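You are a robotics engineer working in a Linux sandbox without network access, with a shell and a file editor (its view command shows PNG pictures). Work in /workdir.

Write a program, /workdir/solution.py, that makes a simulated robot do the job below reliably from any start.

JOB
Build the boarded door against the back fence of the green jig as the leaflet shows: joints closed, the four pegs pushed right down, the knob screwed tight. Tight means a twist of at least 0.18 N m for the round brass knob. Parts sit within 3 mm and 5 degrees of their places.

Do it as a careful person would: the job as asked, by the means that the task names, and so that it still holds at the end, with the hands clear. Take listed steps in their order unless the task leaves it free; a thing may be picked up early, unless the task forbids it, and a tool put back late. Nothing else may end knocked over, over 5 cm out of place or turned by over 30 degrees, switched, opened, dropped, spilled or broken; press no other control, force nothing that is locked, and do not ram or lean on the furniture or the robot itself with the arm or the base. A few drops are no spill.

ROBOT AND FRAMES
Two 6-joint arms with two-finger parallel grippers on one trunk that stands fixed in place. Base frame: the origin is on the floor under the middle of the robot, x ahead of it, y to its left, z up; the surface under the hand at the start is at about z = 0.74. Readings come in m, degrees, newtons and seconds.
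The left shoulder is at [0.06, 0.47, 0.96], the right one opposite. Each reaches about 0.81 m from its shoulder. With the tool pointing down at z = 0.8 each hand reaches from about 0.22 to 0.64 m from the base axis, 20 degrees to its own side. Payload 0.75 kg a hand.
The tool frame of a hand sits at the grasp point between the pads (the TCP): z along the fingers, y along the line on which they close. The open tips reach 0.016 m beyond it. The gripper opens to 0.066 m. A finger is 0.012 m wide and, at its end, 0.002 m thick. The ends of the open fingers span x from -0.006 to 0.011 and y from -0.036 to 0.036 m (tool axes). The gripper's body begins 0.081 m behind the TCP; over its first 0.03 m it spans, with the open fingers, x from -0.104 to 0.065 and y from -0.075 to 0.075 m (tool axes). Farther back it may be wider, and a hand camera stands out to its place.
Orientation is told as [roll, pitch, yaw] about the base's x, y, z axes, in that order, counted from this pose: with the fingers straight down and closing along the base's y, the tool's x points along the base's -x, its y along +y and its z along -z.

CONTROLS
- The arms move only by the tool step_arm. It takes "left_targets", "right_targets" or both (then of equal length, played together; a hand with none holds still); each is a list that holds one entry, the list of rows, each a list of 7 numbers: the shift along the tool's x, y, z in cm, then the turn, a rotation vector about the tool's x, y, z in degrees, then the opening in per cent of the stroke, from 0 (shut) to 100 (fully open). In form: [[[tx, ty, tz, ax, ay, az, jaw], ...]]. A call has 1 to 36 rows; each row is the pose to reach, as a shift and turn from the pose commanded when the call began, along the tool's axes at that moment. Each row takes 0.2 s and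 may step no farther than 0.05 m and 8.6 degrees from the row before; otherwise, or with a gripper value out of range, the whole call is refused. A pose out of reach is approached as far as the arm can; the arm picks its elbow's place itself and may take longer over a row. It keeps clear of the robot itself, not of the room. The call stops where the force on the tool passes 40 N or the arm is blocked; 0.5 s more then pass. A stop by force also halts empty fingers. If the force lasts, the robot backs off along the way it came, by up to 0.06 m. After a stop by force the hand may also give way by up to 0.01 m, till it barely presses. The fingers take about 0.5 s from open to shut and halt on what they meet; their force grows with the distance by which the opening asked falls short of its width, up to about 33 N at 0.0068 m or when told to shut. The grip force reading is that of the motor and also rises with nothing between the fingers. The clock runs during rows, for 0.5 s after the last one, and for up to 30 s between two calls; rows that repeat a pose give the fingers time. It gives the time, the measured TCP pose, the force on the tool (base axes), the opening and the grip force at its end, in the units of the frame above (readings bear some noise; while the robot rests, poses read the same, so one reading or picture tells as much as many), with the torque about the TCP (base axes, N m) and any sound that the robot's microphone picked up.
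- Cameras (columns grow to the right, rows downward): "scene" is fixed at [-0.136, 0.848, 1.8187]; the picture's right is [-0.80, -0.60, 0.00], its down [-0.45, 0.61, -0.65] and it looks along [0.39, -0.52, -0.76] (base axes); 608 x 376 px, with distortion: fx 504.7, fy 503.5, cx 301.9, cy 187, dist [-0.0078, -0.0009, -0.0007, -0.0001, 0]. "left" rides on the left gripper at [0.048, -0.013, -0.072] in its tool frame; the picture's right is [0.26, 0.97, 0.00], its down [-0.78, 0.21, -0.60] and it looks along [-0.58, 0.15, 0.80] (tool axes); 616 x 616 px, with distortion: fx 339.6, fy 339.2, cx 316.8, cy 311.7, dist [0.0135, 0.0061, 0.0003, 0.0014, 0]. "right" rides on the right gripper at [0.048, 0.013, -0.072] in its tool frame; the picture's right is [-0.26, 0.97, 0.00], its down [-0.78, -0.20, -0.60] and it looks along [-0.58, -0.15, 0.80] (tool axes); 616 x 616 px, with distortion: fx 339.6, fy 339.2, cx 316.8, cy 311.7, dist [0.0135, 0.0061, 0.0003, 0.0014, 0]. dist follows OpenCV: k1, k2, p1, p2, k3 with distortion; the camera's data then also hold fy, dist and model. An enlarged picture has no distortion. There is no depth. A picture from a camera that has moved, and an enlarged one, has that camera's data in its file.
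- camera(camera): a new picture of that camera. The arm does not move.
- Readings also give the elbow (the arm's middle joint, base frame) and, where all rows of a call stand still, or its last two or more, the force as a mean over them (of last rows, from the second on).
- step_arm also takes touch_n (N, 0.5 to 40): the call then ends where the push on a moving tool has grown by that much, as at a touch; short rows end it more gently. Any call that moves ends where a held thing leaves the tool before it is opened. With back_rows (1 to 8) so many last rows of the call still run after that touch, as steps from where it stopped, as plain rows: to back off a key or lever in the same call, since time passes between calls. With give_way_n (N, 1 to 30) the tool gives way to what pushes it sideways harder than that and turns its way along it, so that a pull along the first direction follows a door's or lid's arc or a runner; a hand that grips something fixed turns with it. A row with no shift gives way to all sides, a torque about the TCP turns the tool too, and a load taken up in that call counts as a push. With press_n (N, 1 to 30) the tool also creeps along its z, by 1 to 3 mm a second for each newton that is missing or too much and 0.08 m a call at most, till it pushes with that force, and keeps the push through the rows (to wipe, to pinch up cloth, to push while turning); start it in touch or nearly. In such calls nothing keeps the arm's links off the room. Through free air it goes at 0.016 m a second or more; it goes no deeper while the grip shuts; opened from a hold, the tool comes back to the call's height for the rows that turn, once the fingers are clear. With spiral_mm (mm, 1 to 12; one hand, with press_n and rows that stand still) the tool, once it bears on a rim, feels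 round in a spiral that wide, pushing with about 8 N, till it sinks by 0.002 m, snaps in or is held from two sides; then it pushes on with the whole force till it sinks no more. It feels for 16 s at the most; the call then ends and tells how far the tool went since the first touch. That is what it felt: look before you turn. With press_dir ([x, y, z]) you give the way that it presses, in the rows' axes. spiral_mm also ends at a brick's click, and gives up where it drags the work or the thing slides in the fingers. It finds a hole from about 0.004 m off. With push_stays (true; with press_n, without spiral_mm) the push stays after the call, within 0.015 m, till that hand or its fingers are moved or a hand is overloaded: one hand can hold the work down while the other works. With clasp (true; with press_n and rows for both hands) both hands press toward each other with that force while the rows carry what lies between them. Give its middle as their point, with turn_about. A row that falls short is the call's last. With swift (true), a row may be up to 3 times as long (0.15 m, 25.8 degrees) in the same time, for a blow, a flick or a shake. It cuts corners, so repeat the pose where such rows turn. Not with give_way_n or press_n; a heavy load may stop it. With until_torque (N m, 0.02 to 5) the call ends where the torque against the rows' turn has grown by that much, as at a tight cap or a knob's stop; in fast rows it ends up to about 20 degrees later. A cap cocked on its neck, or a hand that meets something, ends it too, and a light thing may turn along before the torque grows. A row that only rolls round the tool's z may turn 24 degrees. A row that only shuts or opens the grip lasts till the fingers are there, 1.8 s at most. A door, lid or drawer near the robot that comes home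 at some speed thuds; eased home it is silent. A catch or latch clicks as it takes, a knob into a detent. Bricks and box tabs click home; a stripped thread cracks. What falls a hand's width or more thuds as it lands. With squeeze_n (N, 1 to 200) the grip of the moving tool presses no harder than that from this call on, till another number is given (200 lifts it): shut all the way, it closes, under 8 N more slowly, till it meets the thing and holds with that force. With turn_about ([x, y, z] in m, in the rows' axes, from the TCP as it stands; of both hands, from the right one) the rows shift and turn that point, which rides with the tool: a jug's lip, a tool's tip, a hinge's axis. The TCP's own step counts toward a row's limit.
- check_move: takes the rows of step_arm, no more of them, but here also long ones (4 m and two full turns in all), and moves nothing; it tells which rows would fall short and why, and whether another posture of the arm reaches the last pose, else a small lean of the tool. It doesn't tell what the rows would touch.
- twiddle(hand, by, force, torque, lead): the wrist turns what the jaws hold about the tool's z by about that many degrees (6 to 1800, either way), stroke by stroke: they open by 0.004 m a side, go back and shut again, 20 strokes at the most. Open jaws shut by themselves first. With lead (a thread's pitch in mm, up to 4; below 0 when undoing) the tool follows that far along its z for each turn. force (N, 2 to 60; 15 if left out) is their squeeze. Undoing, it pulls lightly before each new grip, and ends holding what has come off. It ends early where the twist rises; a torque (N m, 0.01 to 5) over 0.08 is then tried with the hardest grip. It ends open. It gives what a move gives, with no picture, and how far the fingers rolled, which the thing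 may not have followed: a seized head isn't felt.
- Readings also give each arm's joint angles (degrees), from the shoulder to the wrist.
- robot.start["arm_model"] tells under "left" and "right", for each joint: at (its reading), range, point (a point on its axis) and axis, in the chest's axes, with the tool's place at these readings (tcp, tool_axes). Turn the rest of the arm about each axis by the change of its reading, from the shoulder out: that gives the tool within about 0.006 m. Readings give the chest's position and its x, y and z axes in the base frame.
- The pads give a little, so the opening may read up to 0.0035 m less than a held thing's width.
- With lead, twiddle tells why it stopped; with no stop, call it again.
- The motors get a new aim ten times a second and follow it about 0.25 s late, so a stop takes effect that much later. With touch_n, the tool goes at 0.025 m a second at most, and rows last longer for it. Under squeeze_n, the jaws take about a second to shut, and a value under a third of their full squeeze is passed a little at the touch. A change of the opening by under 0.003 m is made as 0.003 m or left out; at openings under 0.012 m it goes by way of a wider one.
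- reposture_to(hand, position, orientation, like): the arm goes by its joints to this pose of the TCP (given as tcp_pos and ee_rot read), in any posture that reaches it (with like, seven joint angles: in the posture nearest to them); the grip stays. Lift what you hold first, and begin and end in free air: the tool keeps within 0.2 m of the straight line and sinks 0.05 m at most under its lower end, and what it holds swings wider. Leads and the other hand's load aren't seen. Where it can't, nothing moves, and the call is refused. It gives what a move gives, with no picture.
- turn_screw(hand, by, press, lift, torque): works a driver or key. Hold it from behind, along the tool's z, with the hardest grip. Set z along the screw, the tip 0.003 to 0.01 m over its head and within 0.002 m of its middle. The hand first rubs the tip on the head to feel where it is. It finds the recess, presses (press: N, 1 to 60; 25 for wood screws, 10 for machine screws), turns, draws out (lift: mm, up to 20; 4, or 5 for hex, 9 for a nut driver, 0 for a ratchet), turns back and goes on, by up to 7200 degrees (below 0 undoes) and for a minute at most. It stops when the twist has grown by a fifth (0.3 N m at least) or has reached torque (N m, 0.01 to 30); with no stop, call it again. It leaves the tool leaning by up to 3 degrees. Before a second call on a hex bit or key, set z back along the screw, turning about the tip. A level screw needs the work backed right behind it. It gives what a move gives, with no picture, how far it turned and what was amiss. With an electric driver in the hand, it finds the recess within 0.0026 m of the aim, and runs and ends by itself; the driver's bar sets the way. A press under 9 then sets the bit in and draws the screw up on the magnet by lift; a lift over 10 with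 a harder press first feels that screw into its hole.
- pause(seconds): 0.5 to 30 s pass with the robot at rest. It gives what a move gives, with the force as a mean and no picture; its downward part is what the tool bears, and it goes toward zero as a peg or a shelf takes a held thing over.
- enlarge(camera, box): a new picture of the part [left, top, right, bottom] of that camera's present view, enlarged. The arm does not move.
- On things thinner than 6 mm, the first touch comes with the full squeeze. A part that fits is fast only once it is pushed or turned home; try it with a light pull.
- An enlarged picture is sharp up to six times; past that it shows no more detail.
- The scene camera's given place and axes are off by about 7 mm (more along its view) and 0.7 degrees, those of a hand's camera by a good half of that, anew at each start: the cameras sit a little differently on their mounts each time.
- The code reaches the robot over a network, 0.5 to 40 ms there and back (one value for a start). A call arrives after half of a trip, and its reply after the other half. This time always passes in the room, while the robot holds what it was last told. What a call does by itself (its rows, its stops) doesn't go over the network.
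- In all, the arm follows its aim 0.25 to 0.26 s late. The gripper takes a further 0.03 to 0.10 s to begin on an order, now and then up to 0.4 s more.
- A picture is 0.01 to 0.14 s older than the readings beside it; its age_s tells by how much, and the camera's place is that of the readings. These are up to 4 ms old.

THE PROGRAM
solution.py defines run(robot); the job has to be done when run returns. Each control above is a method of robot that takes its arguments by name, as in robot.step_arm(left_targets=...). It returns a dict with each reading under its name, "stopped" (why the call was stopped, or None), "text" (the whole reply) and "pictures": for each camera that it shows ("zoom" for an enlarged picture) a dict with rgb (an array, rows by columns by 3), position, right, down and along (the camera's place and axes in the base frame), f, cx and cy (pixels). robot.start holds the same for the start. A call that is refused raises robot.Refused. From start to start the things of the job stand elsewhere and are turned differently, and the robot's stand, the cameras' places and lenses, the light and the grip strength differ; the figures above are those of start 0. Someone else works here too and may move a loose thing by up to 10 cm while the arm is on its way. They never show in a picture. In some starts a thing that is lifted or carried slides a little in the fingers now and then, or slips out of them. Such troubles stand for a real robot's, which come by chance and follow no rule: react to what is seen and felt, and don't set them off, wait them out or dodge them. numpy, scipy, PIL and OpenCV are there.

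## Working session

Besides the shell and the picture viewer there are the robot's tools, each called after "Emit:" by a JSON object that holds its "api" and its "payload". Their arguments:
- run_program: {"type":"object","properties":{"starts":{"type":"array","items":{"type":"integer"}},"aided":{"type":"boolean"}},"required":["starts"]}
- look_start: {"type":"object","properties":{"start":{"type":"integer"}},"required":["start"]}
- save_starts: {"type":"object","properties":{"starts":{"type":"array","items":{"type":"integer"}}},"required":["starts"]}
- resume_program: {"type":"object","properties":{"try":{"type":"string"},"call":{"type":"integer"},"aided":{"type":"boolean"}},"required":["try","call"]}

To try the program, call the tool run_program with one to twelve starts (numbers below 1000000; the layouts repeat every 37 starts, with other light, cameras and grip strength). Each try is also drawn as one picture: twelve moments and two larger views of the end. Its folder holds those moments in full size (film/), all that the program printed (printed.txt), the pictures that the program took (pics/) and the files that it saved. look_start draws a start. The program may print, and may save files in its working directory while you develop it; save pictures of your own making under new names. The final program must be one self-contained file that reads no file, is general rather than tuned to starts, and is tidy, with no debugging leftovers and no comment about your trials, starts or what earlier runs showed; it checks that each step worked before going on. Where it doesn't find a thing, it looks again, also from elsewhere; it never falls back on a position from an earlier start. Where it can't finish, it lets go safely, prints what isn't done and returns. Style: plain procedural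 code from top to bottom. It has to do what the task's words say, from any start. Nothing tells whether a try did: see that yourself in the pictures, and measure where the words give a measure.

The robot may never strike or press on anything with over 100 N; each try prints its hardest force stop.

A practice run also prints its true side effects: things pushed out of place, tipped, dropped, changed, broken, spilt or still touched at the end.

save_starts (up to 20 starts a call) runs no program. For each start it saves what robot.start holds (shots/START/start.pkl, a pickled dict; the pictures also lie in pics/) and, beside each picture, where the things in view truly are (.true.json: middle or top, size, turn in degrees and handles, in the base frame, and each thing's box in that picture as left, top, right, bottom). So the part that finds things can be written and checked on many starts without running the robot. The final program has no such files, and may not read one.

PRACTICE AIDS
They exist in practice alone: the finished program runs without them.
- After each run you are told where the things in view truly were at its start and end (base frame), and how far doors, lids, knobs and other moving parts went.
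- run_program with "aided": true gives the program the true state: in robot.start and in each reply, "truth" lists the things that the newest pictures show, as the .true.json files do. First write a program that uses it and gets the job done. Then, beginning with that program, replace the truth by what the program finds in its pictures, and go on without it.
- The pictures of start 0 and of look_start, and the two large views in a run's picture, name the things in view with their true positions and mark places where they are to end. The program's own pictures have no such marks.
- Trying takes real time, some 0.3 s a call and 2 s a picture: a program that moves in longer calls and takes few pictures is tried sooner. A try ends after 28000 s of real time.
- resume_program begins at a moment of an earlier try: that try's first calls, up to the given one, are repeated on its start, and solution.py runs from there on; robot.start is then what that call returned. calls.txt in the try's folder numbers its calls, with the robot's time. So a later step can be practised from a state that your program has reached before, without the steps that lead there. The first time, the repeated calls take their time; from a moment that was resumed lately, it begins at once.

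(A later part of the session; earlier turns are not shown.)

View /tmp/s1.png

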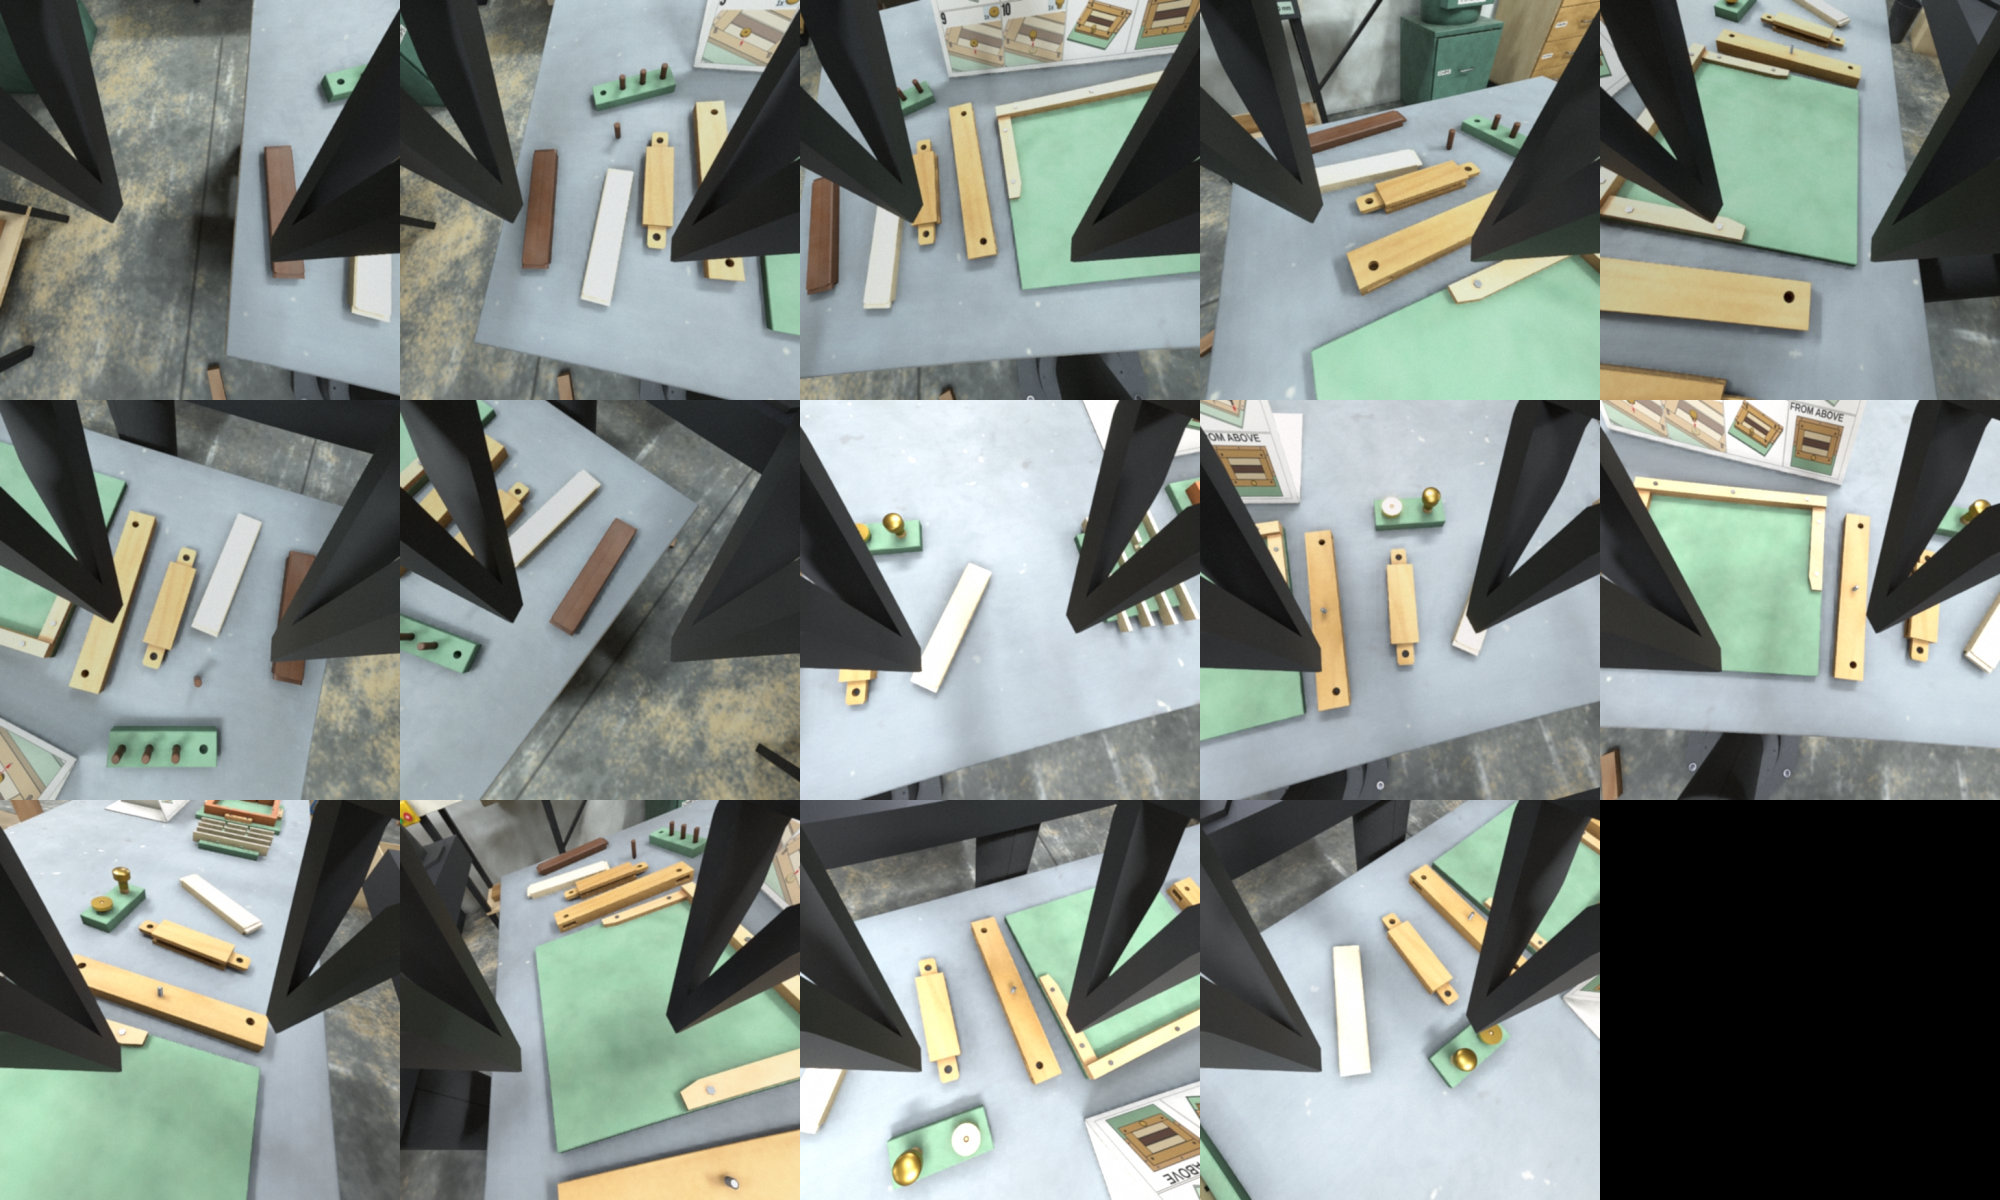

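View /tmp/s18.png

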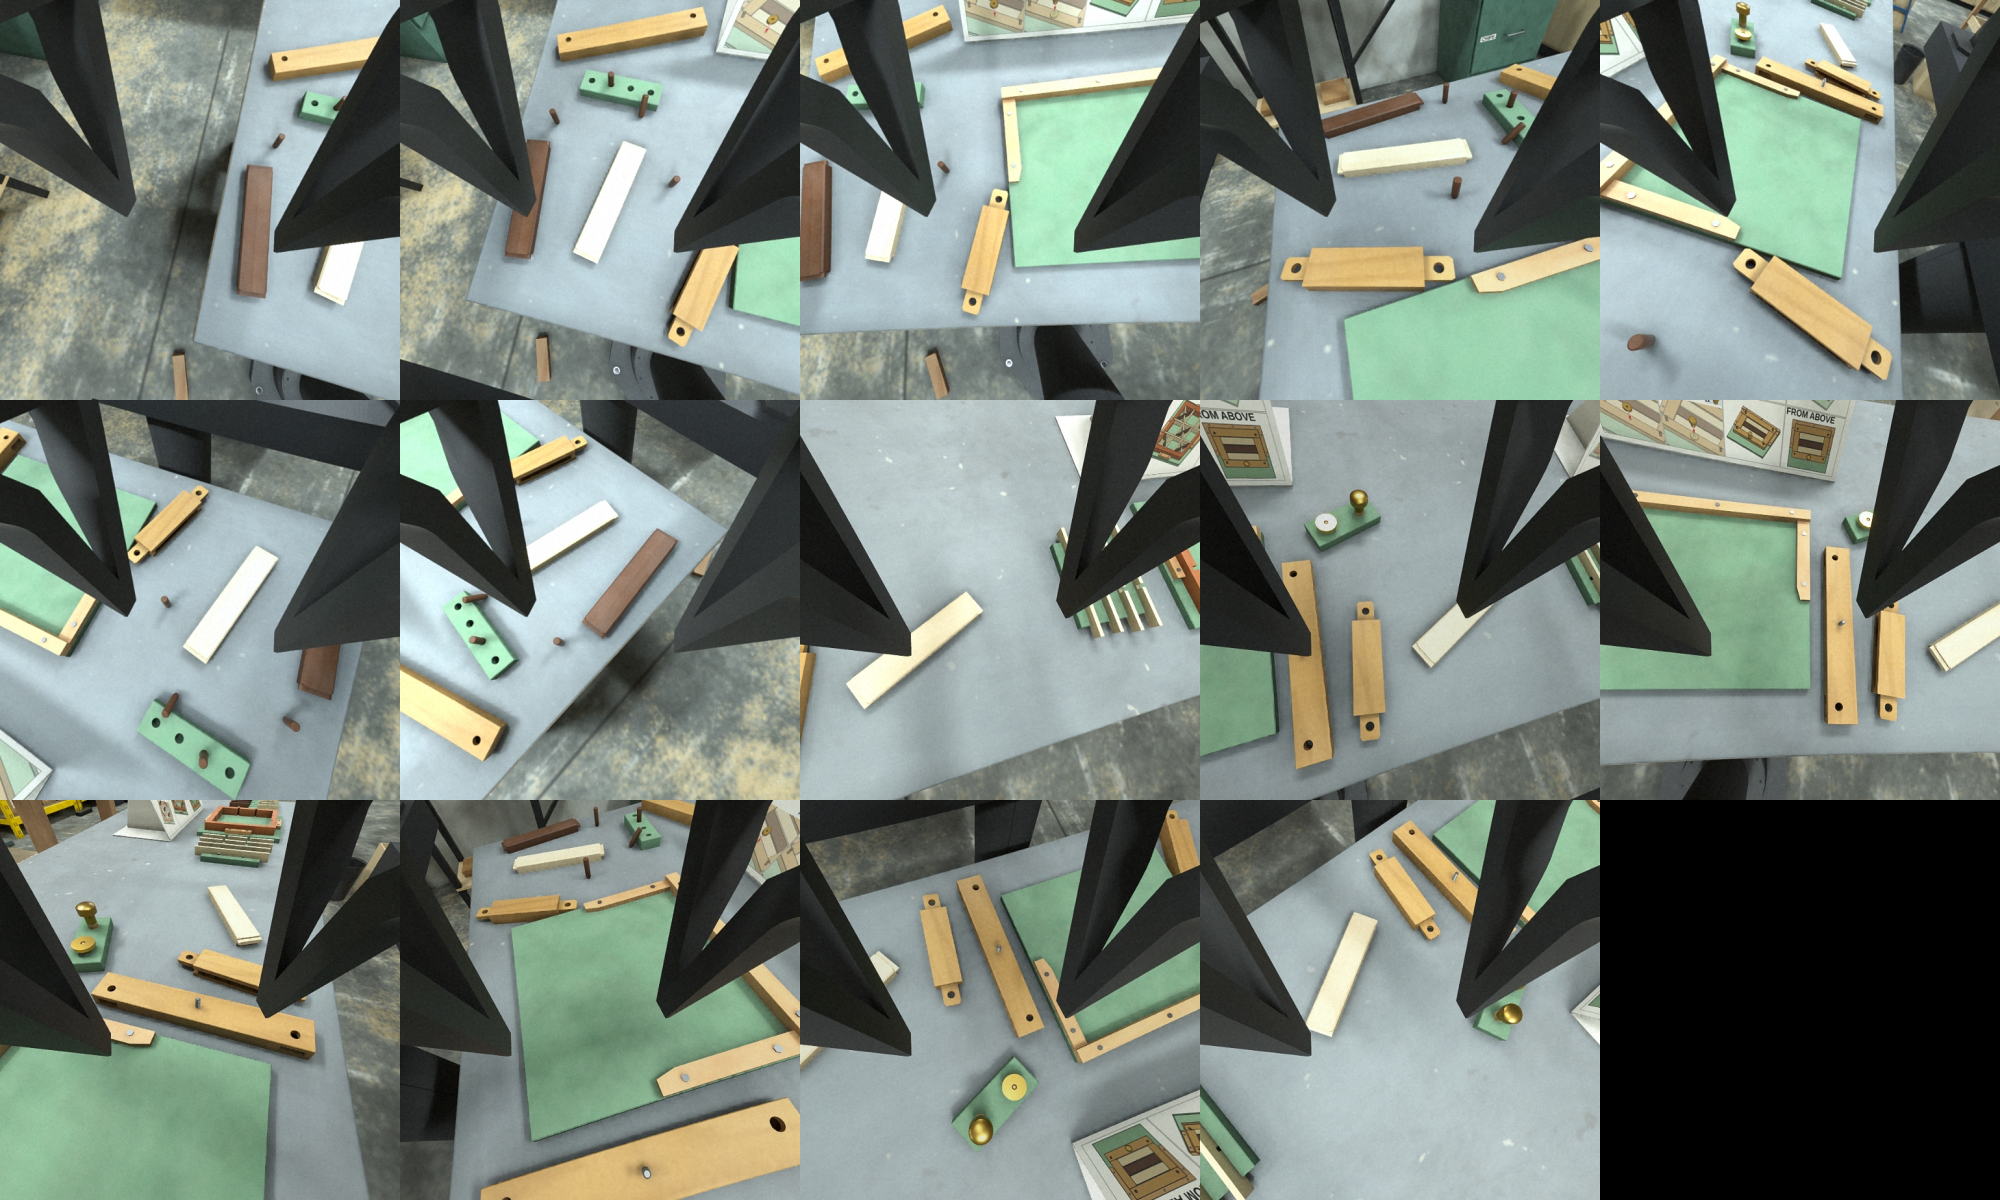

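```bash
cd /workdir; python3 - <<'E'
import json,glob,pickle,numpy as np
J=pickle.load(open('dev/jigs.pkl','rb'))
print(type(J))
for k in range(20):
    T={}
    for f in glob.glob(f'shots/{k}/pics/*.true.json'):
        for t in json.load(open(f))['things']:
            T[(t['name'],tuple(t['centre']))]=t
    s=[]
    for (n,c),t in sorted(T.items()):
        ab={'plain stile':'PS','studded stile':'SS','door rail':'R','pale door board':'pb','dark door board':'db','walnut peg':'g','brass knob rose':'ro','round brass knob':'kn'}.get(n)
        if ab: s.append(f"{ab}({c[0]*100:.0f},{c[1]*100:.0f}"+(f",{(t['yaw']+(90 if ab=='R' else 0)+90)%180-90:.0f})" if ab in('PS','SS','R','pb','db') else (')' if ab!='g' else f",{c[2]*1e3-700:.0f})")))
    print(k,np.round(np.array(J[k])[:2]*100) if k<len(J) else '',' '.join(s))
E
```

```text
<class 'list'>
0 [60.  9.] ro(68,-12) db(46,52,10) R(43,37,5) R(44,-20,14) pb(45,44,-2) pb(46,-34,-51) PS(47,27,2) kn(66,-18) SS(42,-11,3) g(63,38,64) g(63,41,64) g(63,45,64) g(64,48,64)
1 [59. -1.] ro(60,-36) db(46,44,6) R(45,-34,-9) R(50,26,1) pb(42,32,-5) pb(44,-47,-36) PS(51,18,3) kn(60,-41) SS(46,-22,-3) g(58,33,58) g(67,32,64) g(68,29,64) g(69,26,64)
2 [53. -4.] ro(60,-35) db(37,40,13) R(38,-32,-15) R(40,26,0) pb(37,32,1) pb(39,-45,-29) PS(46,20,2) kn(59,-41) SS(42,-22,1) g(57,37,64) g(57,34,64) g(57,31,64) g(57,27,64)
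3 [54. 10.] ro(56,-20) db(34,58,-13) R(35,-18,-7) R(40,40,2) pb(33,-28,14) pb(36,47,-1) PS(38,32,-9) kn(56,-26) SS(47,-7,2) g(55,51,64) g(56,47,64) g(61,34,58) g(68,29,58)
4 [53.  9.] ro(67,-21) db(34,54,-15) R(39,35,-1) R(40,-21,0) pb(35,-27,1) pb(36,43,5) PS(38,26,5) kn(64,-26) SS(40,-12,11) g(53,34,58) g(57,48,64)
5 [54. 15.] ro(54,-20) db(52,60,3) R(33,40,0) R(40,-17,-14) pb(37,49,-5) pb(47,-36,-19) PS(37,32,8) kn(55,-26) SS(41,-6,6) g(54,49,64) g(54,52,64) g(57,32,58) g(73,34,58)
6 [54. -5.] ro(58,-41) db(41,40,-18) R(37,21,-4) R(40,-36,6) pb(34,-51,-88) pb(34,30,-6) PS(45,14,0) kn(58,-47) SS(46,-28,4) g(56,33,64) g(56,30,64) g(57,26,64) g(57,23,64)
7 [58.  9.] ro(58,-22) db(40,53,-1) R(38,-34,-35) R(47,37,-5) pb(42,45,6) pb(52,-32,-89) PS(56,28,4) kn(59,-28) SS(46,-13,-5) g(66,50,58) g(73,35,58)
8 [53.  4.] ro(61,-30) db(33,50,6) R(33,29,-5) R(43,-26,6) pb(40,-39,23) pb(41,38,5) PS(45,22,0) kn(58,-36) SS(42,-17,8) g(57,38,64) g(58,41,64) g(58,44,64) g(61,30,58)
9 [59. -2.] ro(70,-27) db(43,41,2) R(44,-31,-2) R(45,26,0) pb(42,33,8) pb(44,-45,-73) PS(42,19,-2) kn(68,-32) SS(49,-22,2) g(53,14,58)
10 [65.  4.] ro(65,-29) db(50,48,-2) R(48,-19,-26) R(50,31,0) pb(44,-33,9) pb(48,40,14) PS(49,23,-8) kn(66,-34) SS(55,-43,6) g(63,38,64) g(64,35,64) g(68,30,58) g(71,36,58)
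11 [50.  8.] ro(53,-22) db(29,54,-12) R(35,36,0) R(39,-20,5) pb(31,-32,3) pb(35,43,4) PS(33,29,7) kn(55,-28) SS(41,-10,1) g(52,47,64) g(52,51,64) g(57,28,58) g(59,34,58)
12 [60. -4.] ro(69,-25) db(37,41,6) R(43,27,-4) R(48,-36,-5) pb(42,33,1) pb(43,-48,35) PS(46,18,3) kn(67,-31) SS(47,-24,-3) g(63,32,64) g(66,16,58) g(69,30,58)
13 [53. -1.] ro(52,-38) db(35,42,17) R(34,26,2) R(37,-28,-2) pb(39,-44,-43) pb(40,33,0) PS(57,19,5) kn(53,-44) SS(42,-21,-2) g(48,27,58) g(60,33,64) g(62,30,64) g(63,26,64)
14 [61. -5.] ro(70,-32) db(43,43,2) R(39,-30,-8) R(44,27,0) pb(36,-46,-44) pb(42,34,3) PS(44,18,-11) kn(68,-38) SS(48,-22,-2) g(63,23,58) g(70,36,58)
15 [58.  2.] ro(64,-28) db(44,47,-7) R(42,-29,3) R(44,31,0) pb(40,38,6) pb(45,-45,-44) PS(45,24,-4) kn(64,-34) SS(48,-18,-6) g(56,42,56) g(67,34,58)
16 [66.  2.] ro(73,-26) db(48,47,11) R(40,-36,59) R(51,32,4) pb(44,38,1) pb(59,-39,81) PS(56,21,-2) kn(72,-32) SS(58,-17,0) g(64,44,64) g(65,41,64) g(66,38,64) g(70,35,58)
17 [60. -1.] ro(63,-31) db(43,44,25) R(39,25,9) R(40,-33,6) pb(44,-43,16) pb(44,34,1) PS(54,15,-2) kn(62,-37) SS(51,-23,3) g(58,30,64) g(58,33,64) g(58,36,64) g(66,27,58)
18 [59.  1.] ro(60,-28) db(42,44,6) R(36,17,-18) R(38,-30,-9) pb(42,-46,-62) pb(44,31,-12) PS(75,34,-71) kn(63,-33) SS(42,-22,-1) g(49,23,58) g(56,43,58) g(61,29,56)
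19 [54. -1.] ro(54,-35) db(51,44,1) R(36,26,0) R(38,-31,0) pb(38,33,1) pb(39,-45,-69) PS(44,17,8) kn(56,-40) SS(42,-23,-4) g(58,34,58) g(62,32,58) g(69,22,58)
```

```bash
mkdir -p /workdir/src && cd /workdir && cat > src/10_geom.py <<'E'
"""Builds the boarded door in the green jig.

Everything is seen with the two hand cameras.  Edge models of the things are
fitted to the pictures, and one Kalman filter holds the poses of the things
together with the errors of the arms.  Lengths are in metres and angles in
radians, except in the drawings of the parts, which are in millimetres.
"""
import cv2
import numpy as np
from scipy.spatial.transform import Rotation

MM = 1e-3
DEG = np.pi / 180
HANDS = ('left', 'right')
SIDE = {'left': 1, 'right': -1}
TABLE = 0.740
PLATE = TABLE + 12 * MM
UP = np.array([0.0, 0.0, 1.0])


class Trouble(Exception):
    """A step that could not be done."""


# ---------------------------------------------------------------- geometry

def rx(a):
    c, s = np.cos(a), np.sin(a)
    return np.array([[1, 0, 0], [0, c, -s], [0, s, c]])


def ry(a):
    c, s = np.cos(a), np.sin(a)
    return np.array([[c, 0, s], [0, 1, 0], [-s, 0, c]])


def rz(a):
    c, s = np.cos(a), np.sin(a)
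    return np.array([[c, -s, 0], [s, c, 0], [0, 0, 1]])


def frame(position=(0, 0, 0), axes=np.eye(3)):
    pose = np.eye(4)
    pose[:3, :3], pose[:3, 3] = axes, position
    return pose


def inverse(pose):
    return frame(-pose[:3, :3].T @ pose[:3, 3], pose[:3, :3].T)


def apply(pose, points):
    return np.asarray(points) @ pose[:3, :3].T + pose[:3, 3]


def shifted(pose, shift):
    return frame(pose[:3, 3] + shift, pose[:3, :3])


def twist(step):
    """The pose given by a shift and a rotation vector."""
    return frame(step[:3], Rotation.from_rotvec(step[3:]).as_matrix())


def untwist(pose):
    return np.r_[pose[:3, 3], Rotation.from_matrix(pose[:3, :3]).as_rotvec()]


def unit(vector):
    return vector / (np.linalg.norm(vector, axis=-1, keepdims=True) + 1e-12)


def wrap(angle):
    return (angle + np.pi) % (2 * np.pi) - np.pi


def heading(pose):
    return np.arctan2(pose[1, 0], pose[0, 0])


def spread(shift_mm, turn_deg):
    """Standard deviations of a pose, each given for all axes or for each."""
    return np.r_[np.ones(3) * shift_mm * MM, np.ones(3) * turn_deg * DEG]


# -------------------------------------------------------------- kinematics

SHOULDER = {hand: np.array([0.06, 0.47 * SIDE[hand], 0.96]) for hand in HANDS}
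ELBOW = np.array([0.05955, 0, 0.3])
UPPER_ARM, FOREARM, WRIST = np.linalg.norm(ELBOW), 0.3, 0.1997
ELBOW_BEND = np.arctan2(ELBOW[0], ELBOW[2])
JOINT_LOW = np.array([-150, -90, 30, -100, 12, -170]) * DEG
JOINT_HIGH = np.array([150, 67, 165, 100, 122, 170]) * DEG
DOWN = np.diag([-1.0, 1.0, -1.0])


def forward(hand, q):
    axes = rz(q[0]) @ ry(q[1])
    point = SHOULDER[hand] + axes @ ELBOW
    axes = axes @ ry(q[2])
    point = point + FOREARM * axes[:, 2]
    axes = axes @ rz(q[3]) @ ry(q[4]) @ rz(q[5])
    return frame(point + WRIST * axes[:, 2], axes)


def joints(hand, pose):
    """Joint angles for a pose; the arm is straight for one out of reach."""
    wrist = pose[:3, 3] - WRIST * pose[:3, 2] - SHOULDER[hand]
    reach = np.linalg.norm(wrist)
    squares = UPPER_ARM ** 2 - FOREARM ** 2 + reach ** 2
    lift = np.arccos(min(1, squares / (2 * UPPER_ARM * reach)))
    fold = np.arcsin(min(1, UPPER_ARM * np.sin(lift) / FOREARM))
    q0 = np.arctan2(wrist[1], wrist[0])
    q1 = np.arctan2(np.hypot(*wrist[:2]), wrist[2]) - lift - ELBOW_BEND
    q2 = lift + fold + ELBOW_BEND
    rest = (rz(q0) @ ry(q1 + q2)).T @ pose[:3, :3]
    return np.array([q0, q1, q2, np.arctan2(rest[1, 2], rest[0, 2]),
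                     np.arccos(np.clip(rest[2, 2], -1, 1)),
                     np.arctan2(rest[2, 1], -rest[2, 0])])


def read_pose(reply, hand):
    turn = Rotation.from_euler('xyz', reply[hand + '_ee_rot'], degrees=True)
    return frame(reply[hand + '_tcp_pos'], turn.as_matrix() @ DOWN)


E
cat > src/20_shapes.py <<'E'
# --------------------------------------------------- drawings of the things
# A part has its origin under its middle and its length along x.  Mortises and
# grooves are on its +y side.

def rect(x0, x1, y0, y1):
    return [(x0, y0), (x1, y0), (x1, y1), (x0, y1)]


def circle(x, y, radius, count=16):
    turns = np.arange(count) * 2 * np.pi / count
    return [(x + radius * np.cos(a), y + radius * np.sin(a)) for a in turns]


def prism(outline, bottom, top):
    """A convex solid, as the normals and offsets of its faces."""
    corners = np.array(outline, float)
    sides = np.roll(corners, -1, 0) - corners
    normals = unit(np.c_[sides[:, 1], -sides[:, 0], np.zeros(len(sides))])
    normals *= np.sign(normals[0, :2] @ (corners[0] - corners.mean(0)))
    offsets = np.r_[(normals[:, :2] * corners).sum(1), top, -bottom]
    return np.r_[normals, [UP, -UP]], offsets * MM


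def path(outline, z):
    return [((*a, z), (*b, z)) for a, b in zip(outline, outline[1:])]


def loop(outline, z):
    return path(outline + outline[:1], z)


def posts(outline, bottom, top):
    return [((*corner, bottom), (*corner, top)) for corner in outline]


def block(outline, bottom, top):
    return (loop(outline, bottom) + loop(outline, top)
            + posts(outline, bottom, top))


def lathe(profile):
    """Points on a convex turned body, given as (radius, height) pairs."""
    return MM * np.array([(*point, z) for radius, z in profile
                          for point in circle(0, 0, radius, 48)])


def along_lines(lines, pitch):
    """Evenly spaced points on straight lines, and the lines' directions."""
    points, ways = [np.zeros((0, 3))], [np.zeros((0, 3))]
    for start, end in np.array(lines, float):
        count = max(1, round(np.linalg.norm(end - start) / pitch))
        shares = (np.arange(count)[:, None] + 0.5) / count
        points.append(start + shares * (end - start))
        ways.append(np.tile(unit(end - start), (count, 1)))
    return np.vstack(points) * MM, np.vstack(ways)


def drawing(colour, size, solids, lines, turned=(), pitch=3):
    points, ways = along_lines(lines, pitch)
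    return dict(colour=colour, size=np.array(size) * MM, solids=solids,
                points=points, ways=ways, turned=list(turned))


def draw_stile(studded):
    body = rect(-130, 130, -20, 20)
    lines = block(body, 0, 20)
    for x in (-110, 110):
        lines += loop(circle(x, 5, 5.25), 20)
        mouth = [(a, 20, z) for a, z in rect(x - 12.5, x + 12.5, 5.5, 14.5)]
        lines += list(zip(mouth, mouth[1:] + mouth[:1]))
    stud = [lathe([(3, 20), (3, 34), (2, 35)])] if studded else []
    return drawing('wood', (260, 40, 20), [prism(body, 0, 20)], lines, stud)


def draw_rail():
    body = rect(-60, 60, -20, 20)
    solids = [prism(body, 0, 20)]
    lines = loop(body, 0) + loop(body, 20) + posts(body[:2], 0, 20)
    lines += path(body[2:], 6.3) + path(body[2:], 13.7)
    for end in (-1, 1):
        tenon = [(end * x, y) for x, y in ((60, -12), (87, -12), (90, -9),
                                           (90, 9), (87, 12), (60, 12))]
        solids.append(prism(tenon, 6.7, 13.3))
        lines += loop(tenon, 13.3) + path(tenon, 6.7)
        lines += loop(circle(end * 75, 0, 5.3), 13.3)
    return drawing('wood', (180, 40, 20), solids, lines)


def draw_board(colour):
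    body, top = rect(-89.3, 89.3, -20, 20), rect(-89.3, 89.3, -18, 18)
    lines = loop(body, 0) + posts(body, 0, 14)
    lines += path(body[:2], 14) + path(body[2:], 14)
    lines += path(top[1:3], 16) + path([top[3], top[0]], 16)
    for end in (-1, 1):
        for z in (7, 13):
            lines += path([(end * 96, -17), (end * 96, 17)], z)
    solids = [prism(body, 0, 14), prism(top, 0, 16),
              prism(rect(-96, 96, -17, 17), 7, 13)]
    return drawing(colour, (192, 40, 16), solids, lines)


def draw_jig():
    """The origin is on the plate, at the middle of the back fence's face."""
    plate, back = rect(-260, 20, -151.5, 151.5), rect(0, 20, -151.5, 151.5)
    solids = [prism(plate, -12, 0), prism(back, 0, 20)]
    lines = block(plate, -12, 0) + loop(back, 20) + posts(back, 0, 20)
    lines += path([(0, -131), (0, 131)], 0)
    for side in (-1, 1):
        fence = [(x, side * y) for x, y in ((0, 131), (-116, 131), (-136, 136.5),
                                            (-136, 151.5), (0, 151.5))]
        solids.append(prism(fence, 0, 8))
        lines += path(fence, 8) + path(fence[:4], 0) + posts(fence[2:4], 0, 8)
    return drawing('green', (280, 303, 20), solids, lines, pitch=4)


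def draw_stand(length, width):
    body = rect(-length / 2, length / 2, -width / 2, width / 2)
    return drawing('green', (length, width, 18), [prism(body, 0, 18)],
                   block(body, 0, 18))


# The corners of a finger at its tip and 40 mm behind it, in the tool's axes.
FINGER_TIP = MM * np.array([(-1.34, 0.17, 16), (8.29, 0.17, 16),
                            (8.29, 1.97, 16), (-1.34, 1.97, 16)])
FINGER_ROOT = MM * np.array([(-15.3, 3.94, -24), (17.5, 4.32, -24),
                             (16.59, 18.84, -24), (-15.3, 12, -24)])


def finger(opening, side, share):
    """The section of a finger at that share of the way from tip to root."""
    corners = FINGER_TIP + share * (FINGER_ROOT - FINGER_TIP)
    return (corners + [0, 0.49 * opening, 0]) * [1, side, 1]


E
python3 - <<'E'
import pickle,numpy as np
d=pickle.load(open('/workdir/runs/006_start1/log.pkl','rb'))
e=d['log'][1]
print({k:v for k,v in e['pic'].items() if k!='rgb'})
print({k:v for k,v in e['r'].items() if k!='text'})
print(d['truth'])
import json,glob
for k in (15,18,9):
  for f in glob.glob(f'/workdir/shots/{k}/pics/*.true.json'):
    for t in json.load(open(f))['things']:
        if t['tilt']>0 or 'peg' in t['name'] and t['name']!='walnut peg': print(k,t)
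E
```

```text
{'position': array([0.3792, 0.2877, 1.0766]), 'right': array([-0.2344,  0.9669,  0.1011]), 'down': array([0.9391, 0.1982, 0.2806]), 'along': array([ 0.2513,  0.1607, -0.9544]), 'f': 339.6, 'cx': 316.8, 'cy': 311.7, 'fy': 339.2, 'dist': array([0.0135, 0.0061, 0.0003, 0.0014, 0.    ]), 'model': 'radial', 'age_s': 0.097}
{'stopped': None, 't': 6.5, 'left_tcp_pos': [0.3984, 0.3018, 0.9914], 'left_ee_rot': [0.6, 21.0, 0.0], 'left_contact_force': [-5.9, 2.8, -1.8], 'left_moment': [0.02, -0.03, -0.13], 'left_opening': 0.066, 'left_grasp_force': 0.0, 'left_joint angles': [22.6, 17.7, 0.0, 81.8, 7.5, 100.1, 22.4], 'left_elbow': [0.197, 0.413, 1.228], 'right_tcp_pos': [0.3197, -0.499, 1.0156], 'right_ee_rot': [-0.1, 1.1, 0.0], 'right_contact_force': [5.0, 0.6, 1.9], 'right_moment': [-0.04, 0.09, -0.04], 'right_opening': 0.066, 'right_grasp_force': 0.1, 'right_joint angles': [-6.2, -17.0, 0.0, 116.4, -0.2, 81.7, -6.2], 'right_elbow': [0.0291, -0.4671, 1.2639], "left joints allow a turn about the tool's z of": [190.0, -150.0], 'chest position': [0.0001, -0.0, 0.9601], 'chest axes': [[1.0, 0.0, 0.0], [0.0, 1.0, 0.0], [0.0, 0.0, 1.0]], 'truth': [{'name': 'plain stile', 'centre': [0.508, 0.181, 0.75], 'size': [0.26, 0.04, 0.02], 'yaw': 3.0, 'tilt': 0, 'foot_top_z': [0.74, 0.76]}, {'name': 'studded stile', 'centre': [0.459, -0.225, 0.758], 'size': [0.26, 0.04, 0.035], 'yaw': 177.0, 'tilt': 0, 'foot_top_z': [0.74, 0.775]}, {'name': 'door rail', 'centre': [0.497, 0.258, 0.75], 'size': [0.04, 0.18, 0.02], 'yaw': -89.0, 'tilt': 0, 'foot_top_z': [0.74, 0.76]}, {'name': 'door rail', 'centre': [0.451, -0.338, 0.75], 'size': [0.04, 0.18, 0.02], 'yaw': 81.0, 'tilt': 0, 'foot_top_z': [0.74, 0.76]}, {'name': 'pale door board', 'centre': [0.424, 0.324, 0.748], 'size': [0.192, 0.04, 0.016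], 'yaw': -5.0, 'tilt': 0, 'foot_top_z': [0.74, 0.756]}, {'name': 'dark door board', 'centre': [0.455, 0.435, 0.748], 'size': [0.192, 0.04, 0.016], 'yaw': -174.0, 'tilt': 0, 'foot_top_z': [0.74, 0.756]}, {'name': 'pale door board', 'centre': [0.44, -0.469, 0.748], 'size': [0.192, 0.04, 0.016], 'yaw': 144.0, 'tilt': 0, 'foot_top_z': [0.74, 0.756]}, {'name': 'walnut peg', 'centre': [0.583, 0.326, 0.758], 'size': [0.01, 0.01, 0.036], 'yaw': 3.0, 'tilt': 0, 'foot_top_z': [0.74, 0.776]}, {'name': 'walnut peg', 'centre': [0.669, 0.325, 0.764], 'size': [0.01, 0.01, 0.036], 'yaw': -73.0, 'tilt': 0, 'foot_top_z': [0.746, 0.782]}, {'name': 'walnut peg', 'centre': [0.679, 0.292, 0.764], 'size': [0.01, 0.01, 0.036], 'yaw': -73.0, 'tilt': 0, 'foot_top_z': [0.746, 0.782]}, {'name': 'walnut peg', 'centre': [0.688, 0.26, 0.764], 'size': [0.01, 0.01, 0.036], 'yaw': -73.0, 'tilt': 0, 'foot_top_z': [0.746, 0.782]}, {'name': 'brass knob rose', 'centre': [0.605, -0.355, 0.768], 'size': [0.032, 0.032, 0.005], 'yaw': -96.0, 'tilt': 0, 'foot_top_z': [0.766, 0.771]}, {'name': 'round brass knob', 'centre': [0.598, -0.414, 0.781], 'size': [0.028, 0.028, 0.03], 'yaw': -96.0, 'tilt': 0, 'foot_top_z': [0.766, 0.796]}, {'name': 'peg block', 'centre': [0.674, 0.309, 0.749], 'size': [0.136, 0.04, 0.018], 'yaw': -73.0, 'tilt': 0, 'foot_top_z': [0.74, 0.758]}, {'name': 'short lattice strip', 'centre': [0.465, -0.714, 0.758], 'size': [0.189, 0.006, 0.02], 'yaw': 0.0, 'tilt': 0, 'foot_top_z': [0.748, 0.768]}, {'name': 'knob block', 'centre': [0.601, -0.385, 0.755], 'size': [0.116, 0.048, 0.03], 'yaw': -96.0, 'tilt': 0, 'foot_top_z': [0.74, 0.77]}]}
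[{'name': 'plain stile', 'centre': [0.508, 0.181, 0.75], 'size': [0.26, 0.04, 0.02], 'yaw': 3.0, 'tilt': 0, 'foot_top_z': [0.74, 0.76]}, {'name': 'studded stile', 'centre': [0.459, -0.225, 0.758], 'size': [0.26, 0.04, 0.035], 'yaw': 177.0, 'tilt': 0, 'foot_top_z': [0.74, 0.775]}, {'name': 'door rail', 'centre': [0.497, 0.258, 0.75], 'size': [0.04, 0.18, 0.02], 'yaw': -89.0, 'tilt': 0, 'foot_top_z': [0.74, 0.76]}, {'name': 'door rail', 'centre': [0.451, -0.338, 0.75], 'size': [0.04, 0.18, 0.02], 'yaw': 81.0, 'tilt': 0, 'foot_top_z': [0.74, 0.76]}, {'name': 'pale door board', 'centre': [0.424, 0.324, 0.748], 'size': [0.192, 0.04, 0.016], 'yaw': -5.0, 'tilt': 0, 'foot_top_z': [0.74, 0.756]}, {'name': 'dark door board', 'centre': [0.455, 0.435, 0.748], 'size': [0.192, 0.04, 0.016], 'yaw': -174.0, 'tilt': 0, 'foot_top_z': [0.74, 0.756]}, {'name': 'pale door board', 'centre': [0.44, -0.469, 0.748], 'size': [0.192, 0.04, 0.016], 'yaw': 144.0, 'tilt': 0, 'foot_top_z': [0.74, 0.756]}, {'name': 'walnut peg', 'centre': [0.583, 0.326, 0.758], 'size': [0.01, 0.01, 0.036], 'yaw': 3.0, 'tilt': 0, 'foot_top_z': [0.74, 0.776]}, {'name': 'walnut peg', 'centre': [0.669, 0.325, 0.764], 'size': [0.01, 0.01, 0.036], 'yaw': -73.0, 'tilt': 0, 'foot_top_z': [0.746, 0.782]}, {'name': 'walnut peg', 'centre': [0.679, 0.292, 0.764], 'size': [0.01, 0.01, 0.036], 'yaw': -73.0, 'tilt': 0, 'foot_top_z': [0.746, 0.782]}, {'name': 'walnut peg', 'centre': [0.688, 0.26, 0.764], 'size': [0.01, 0.01, 0.036], 'yaw': -73.0, 'tilt': 0, 'foot_top_z': [0.746, 0.782]}, {'name': 'brass knob rose', 'centre': [0.605, -0.355, 0.768], 'size': [0.032, 0.032, 0.005], 'yaw': -96.0, 'tilt': 0, 'foot_top_z': [0.766, 0.771]}, {'name': 'round brass knob', 'centre': [0.598, -0.414, 0.781], 'size': [0.028, 0.028, 0.03], 'yaw': -96.0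, 'tilt': 0, 'foot_top_z': [0.766, 0.796]}, {'name': 'knob block', 'centre': [0.601, -0.385, 0.755], 'size': [0.116, 0.048, 0.03], 'yaw': -96.0, 'tilt': 0, 'foot_top_z': [0.74, 0.77]}]
15 {'name': 'walnut peg', 'centre': [0.563, 0.419, 0.756], 'size': [0.01, 0.01, 0.036], 'yaw': 17.0, 'tilt': 42, 'foot_top_z': [0.738, 0.773], 'box': [272, 98, 278, 106]}
15 {'name': 'walnut peg', 'centre': [0.563, 0.419, 0.756], 'size': [0.01, 0.01, 0.036], 'yaw': 17.0, 'tilt': 42, 'foot_top_z': [0.738, 0.773]}
15 {'name': 'walnut peg', 'centre': [0.563, 0.419, 0.756], 'size': [0.01, 0.01, 0.036], 'yaw': 17.0, 'tilt': 42, 'foot_top_z': [0.738, 0.773], 'box': [487, 386, 493, 397]}
18 {'name': 'walnut peg', 'centre': [0.607, 0.292, 0.756], 'size': [0.01, 0.01, 0.036], 'yaw': 136.0, 'tilt': 37, 'foot_top_z': [0.738, 0.775], 'box': [224, 220, 232, 229]}
18 {'name': 'walnut peg', 'centre': [0.607, 0.292, 0.756], 'size': [0.01, 0.01, 0.036], 'yaw': 136.0, 'tilt': 37, 'foot_top_z': [0.738, 0.775]}
18 {'name': 'walnut peg', 'centre': [0.607, 0.292, 0.756], 'size': [0.01, 0.01, 0.036], 'yaw': 136.0, 'tilt': 37, 'foot_top_z': [0.738, 0.775], 'box': [410, 368, 417, 395]}
```

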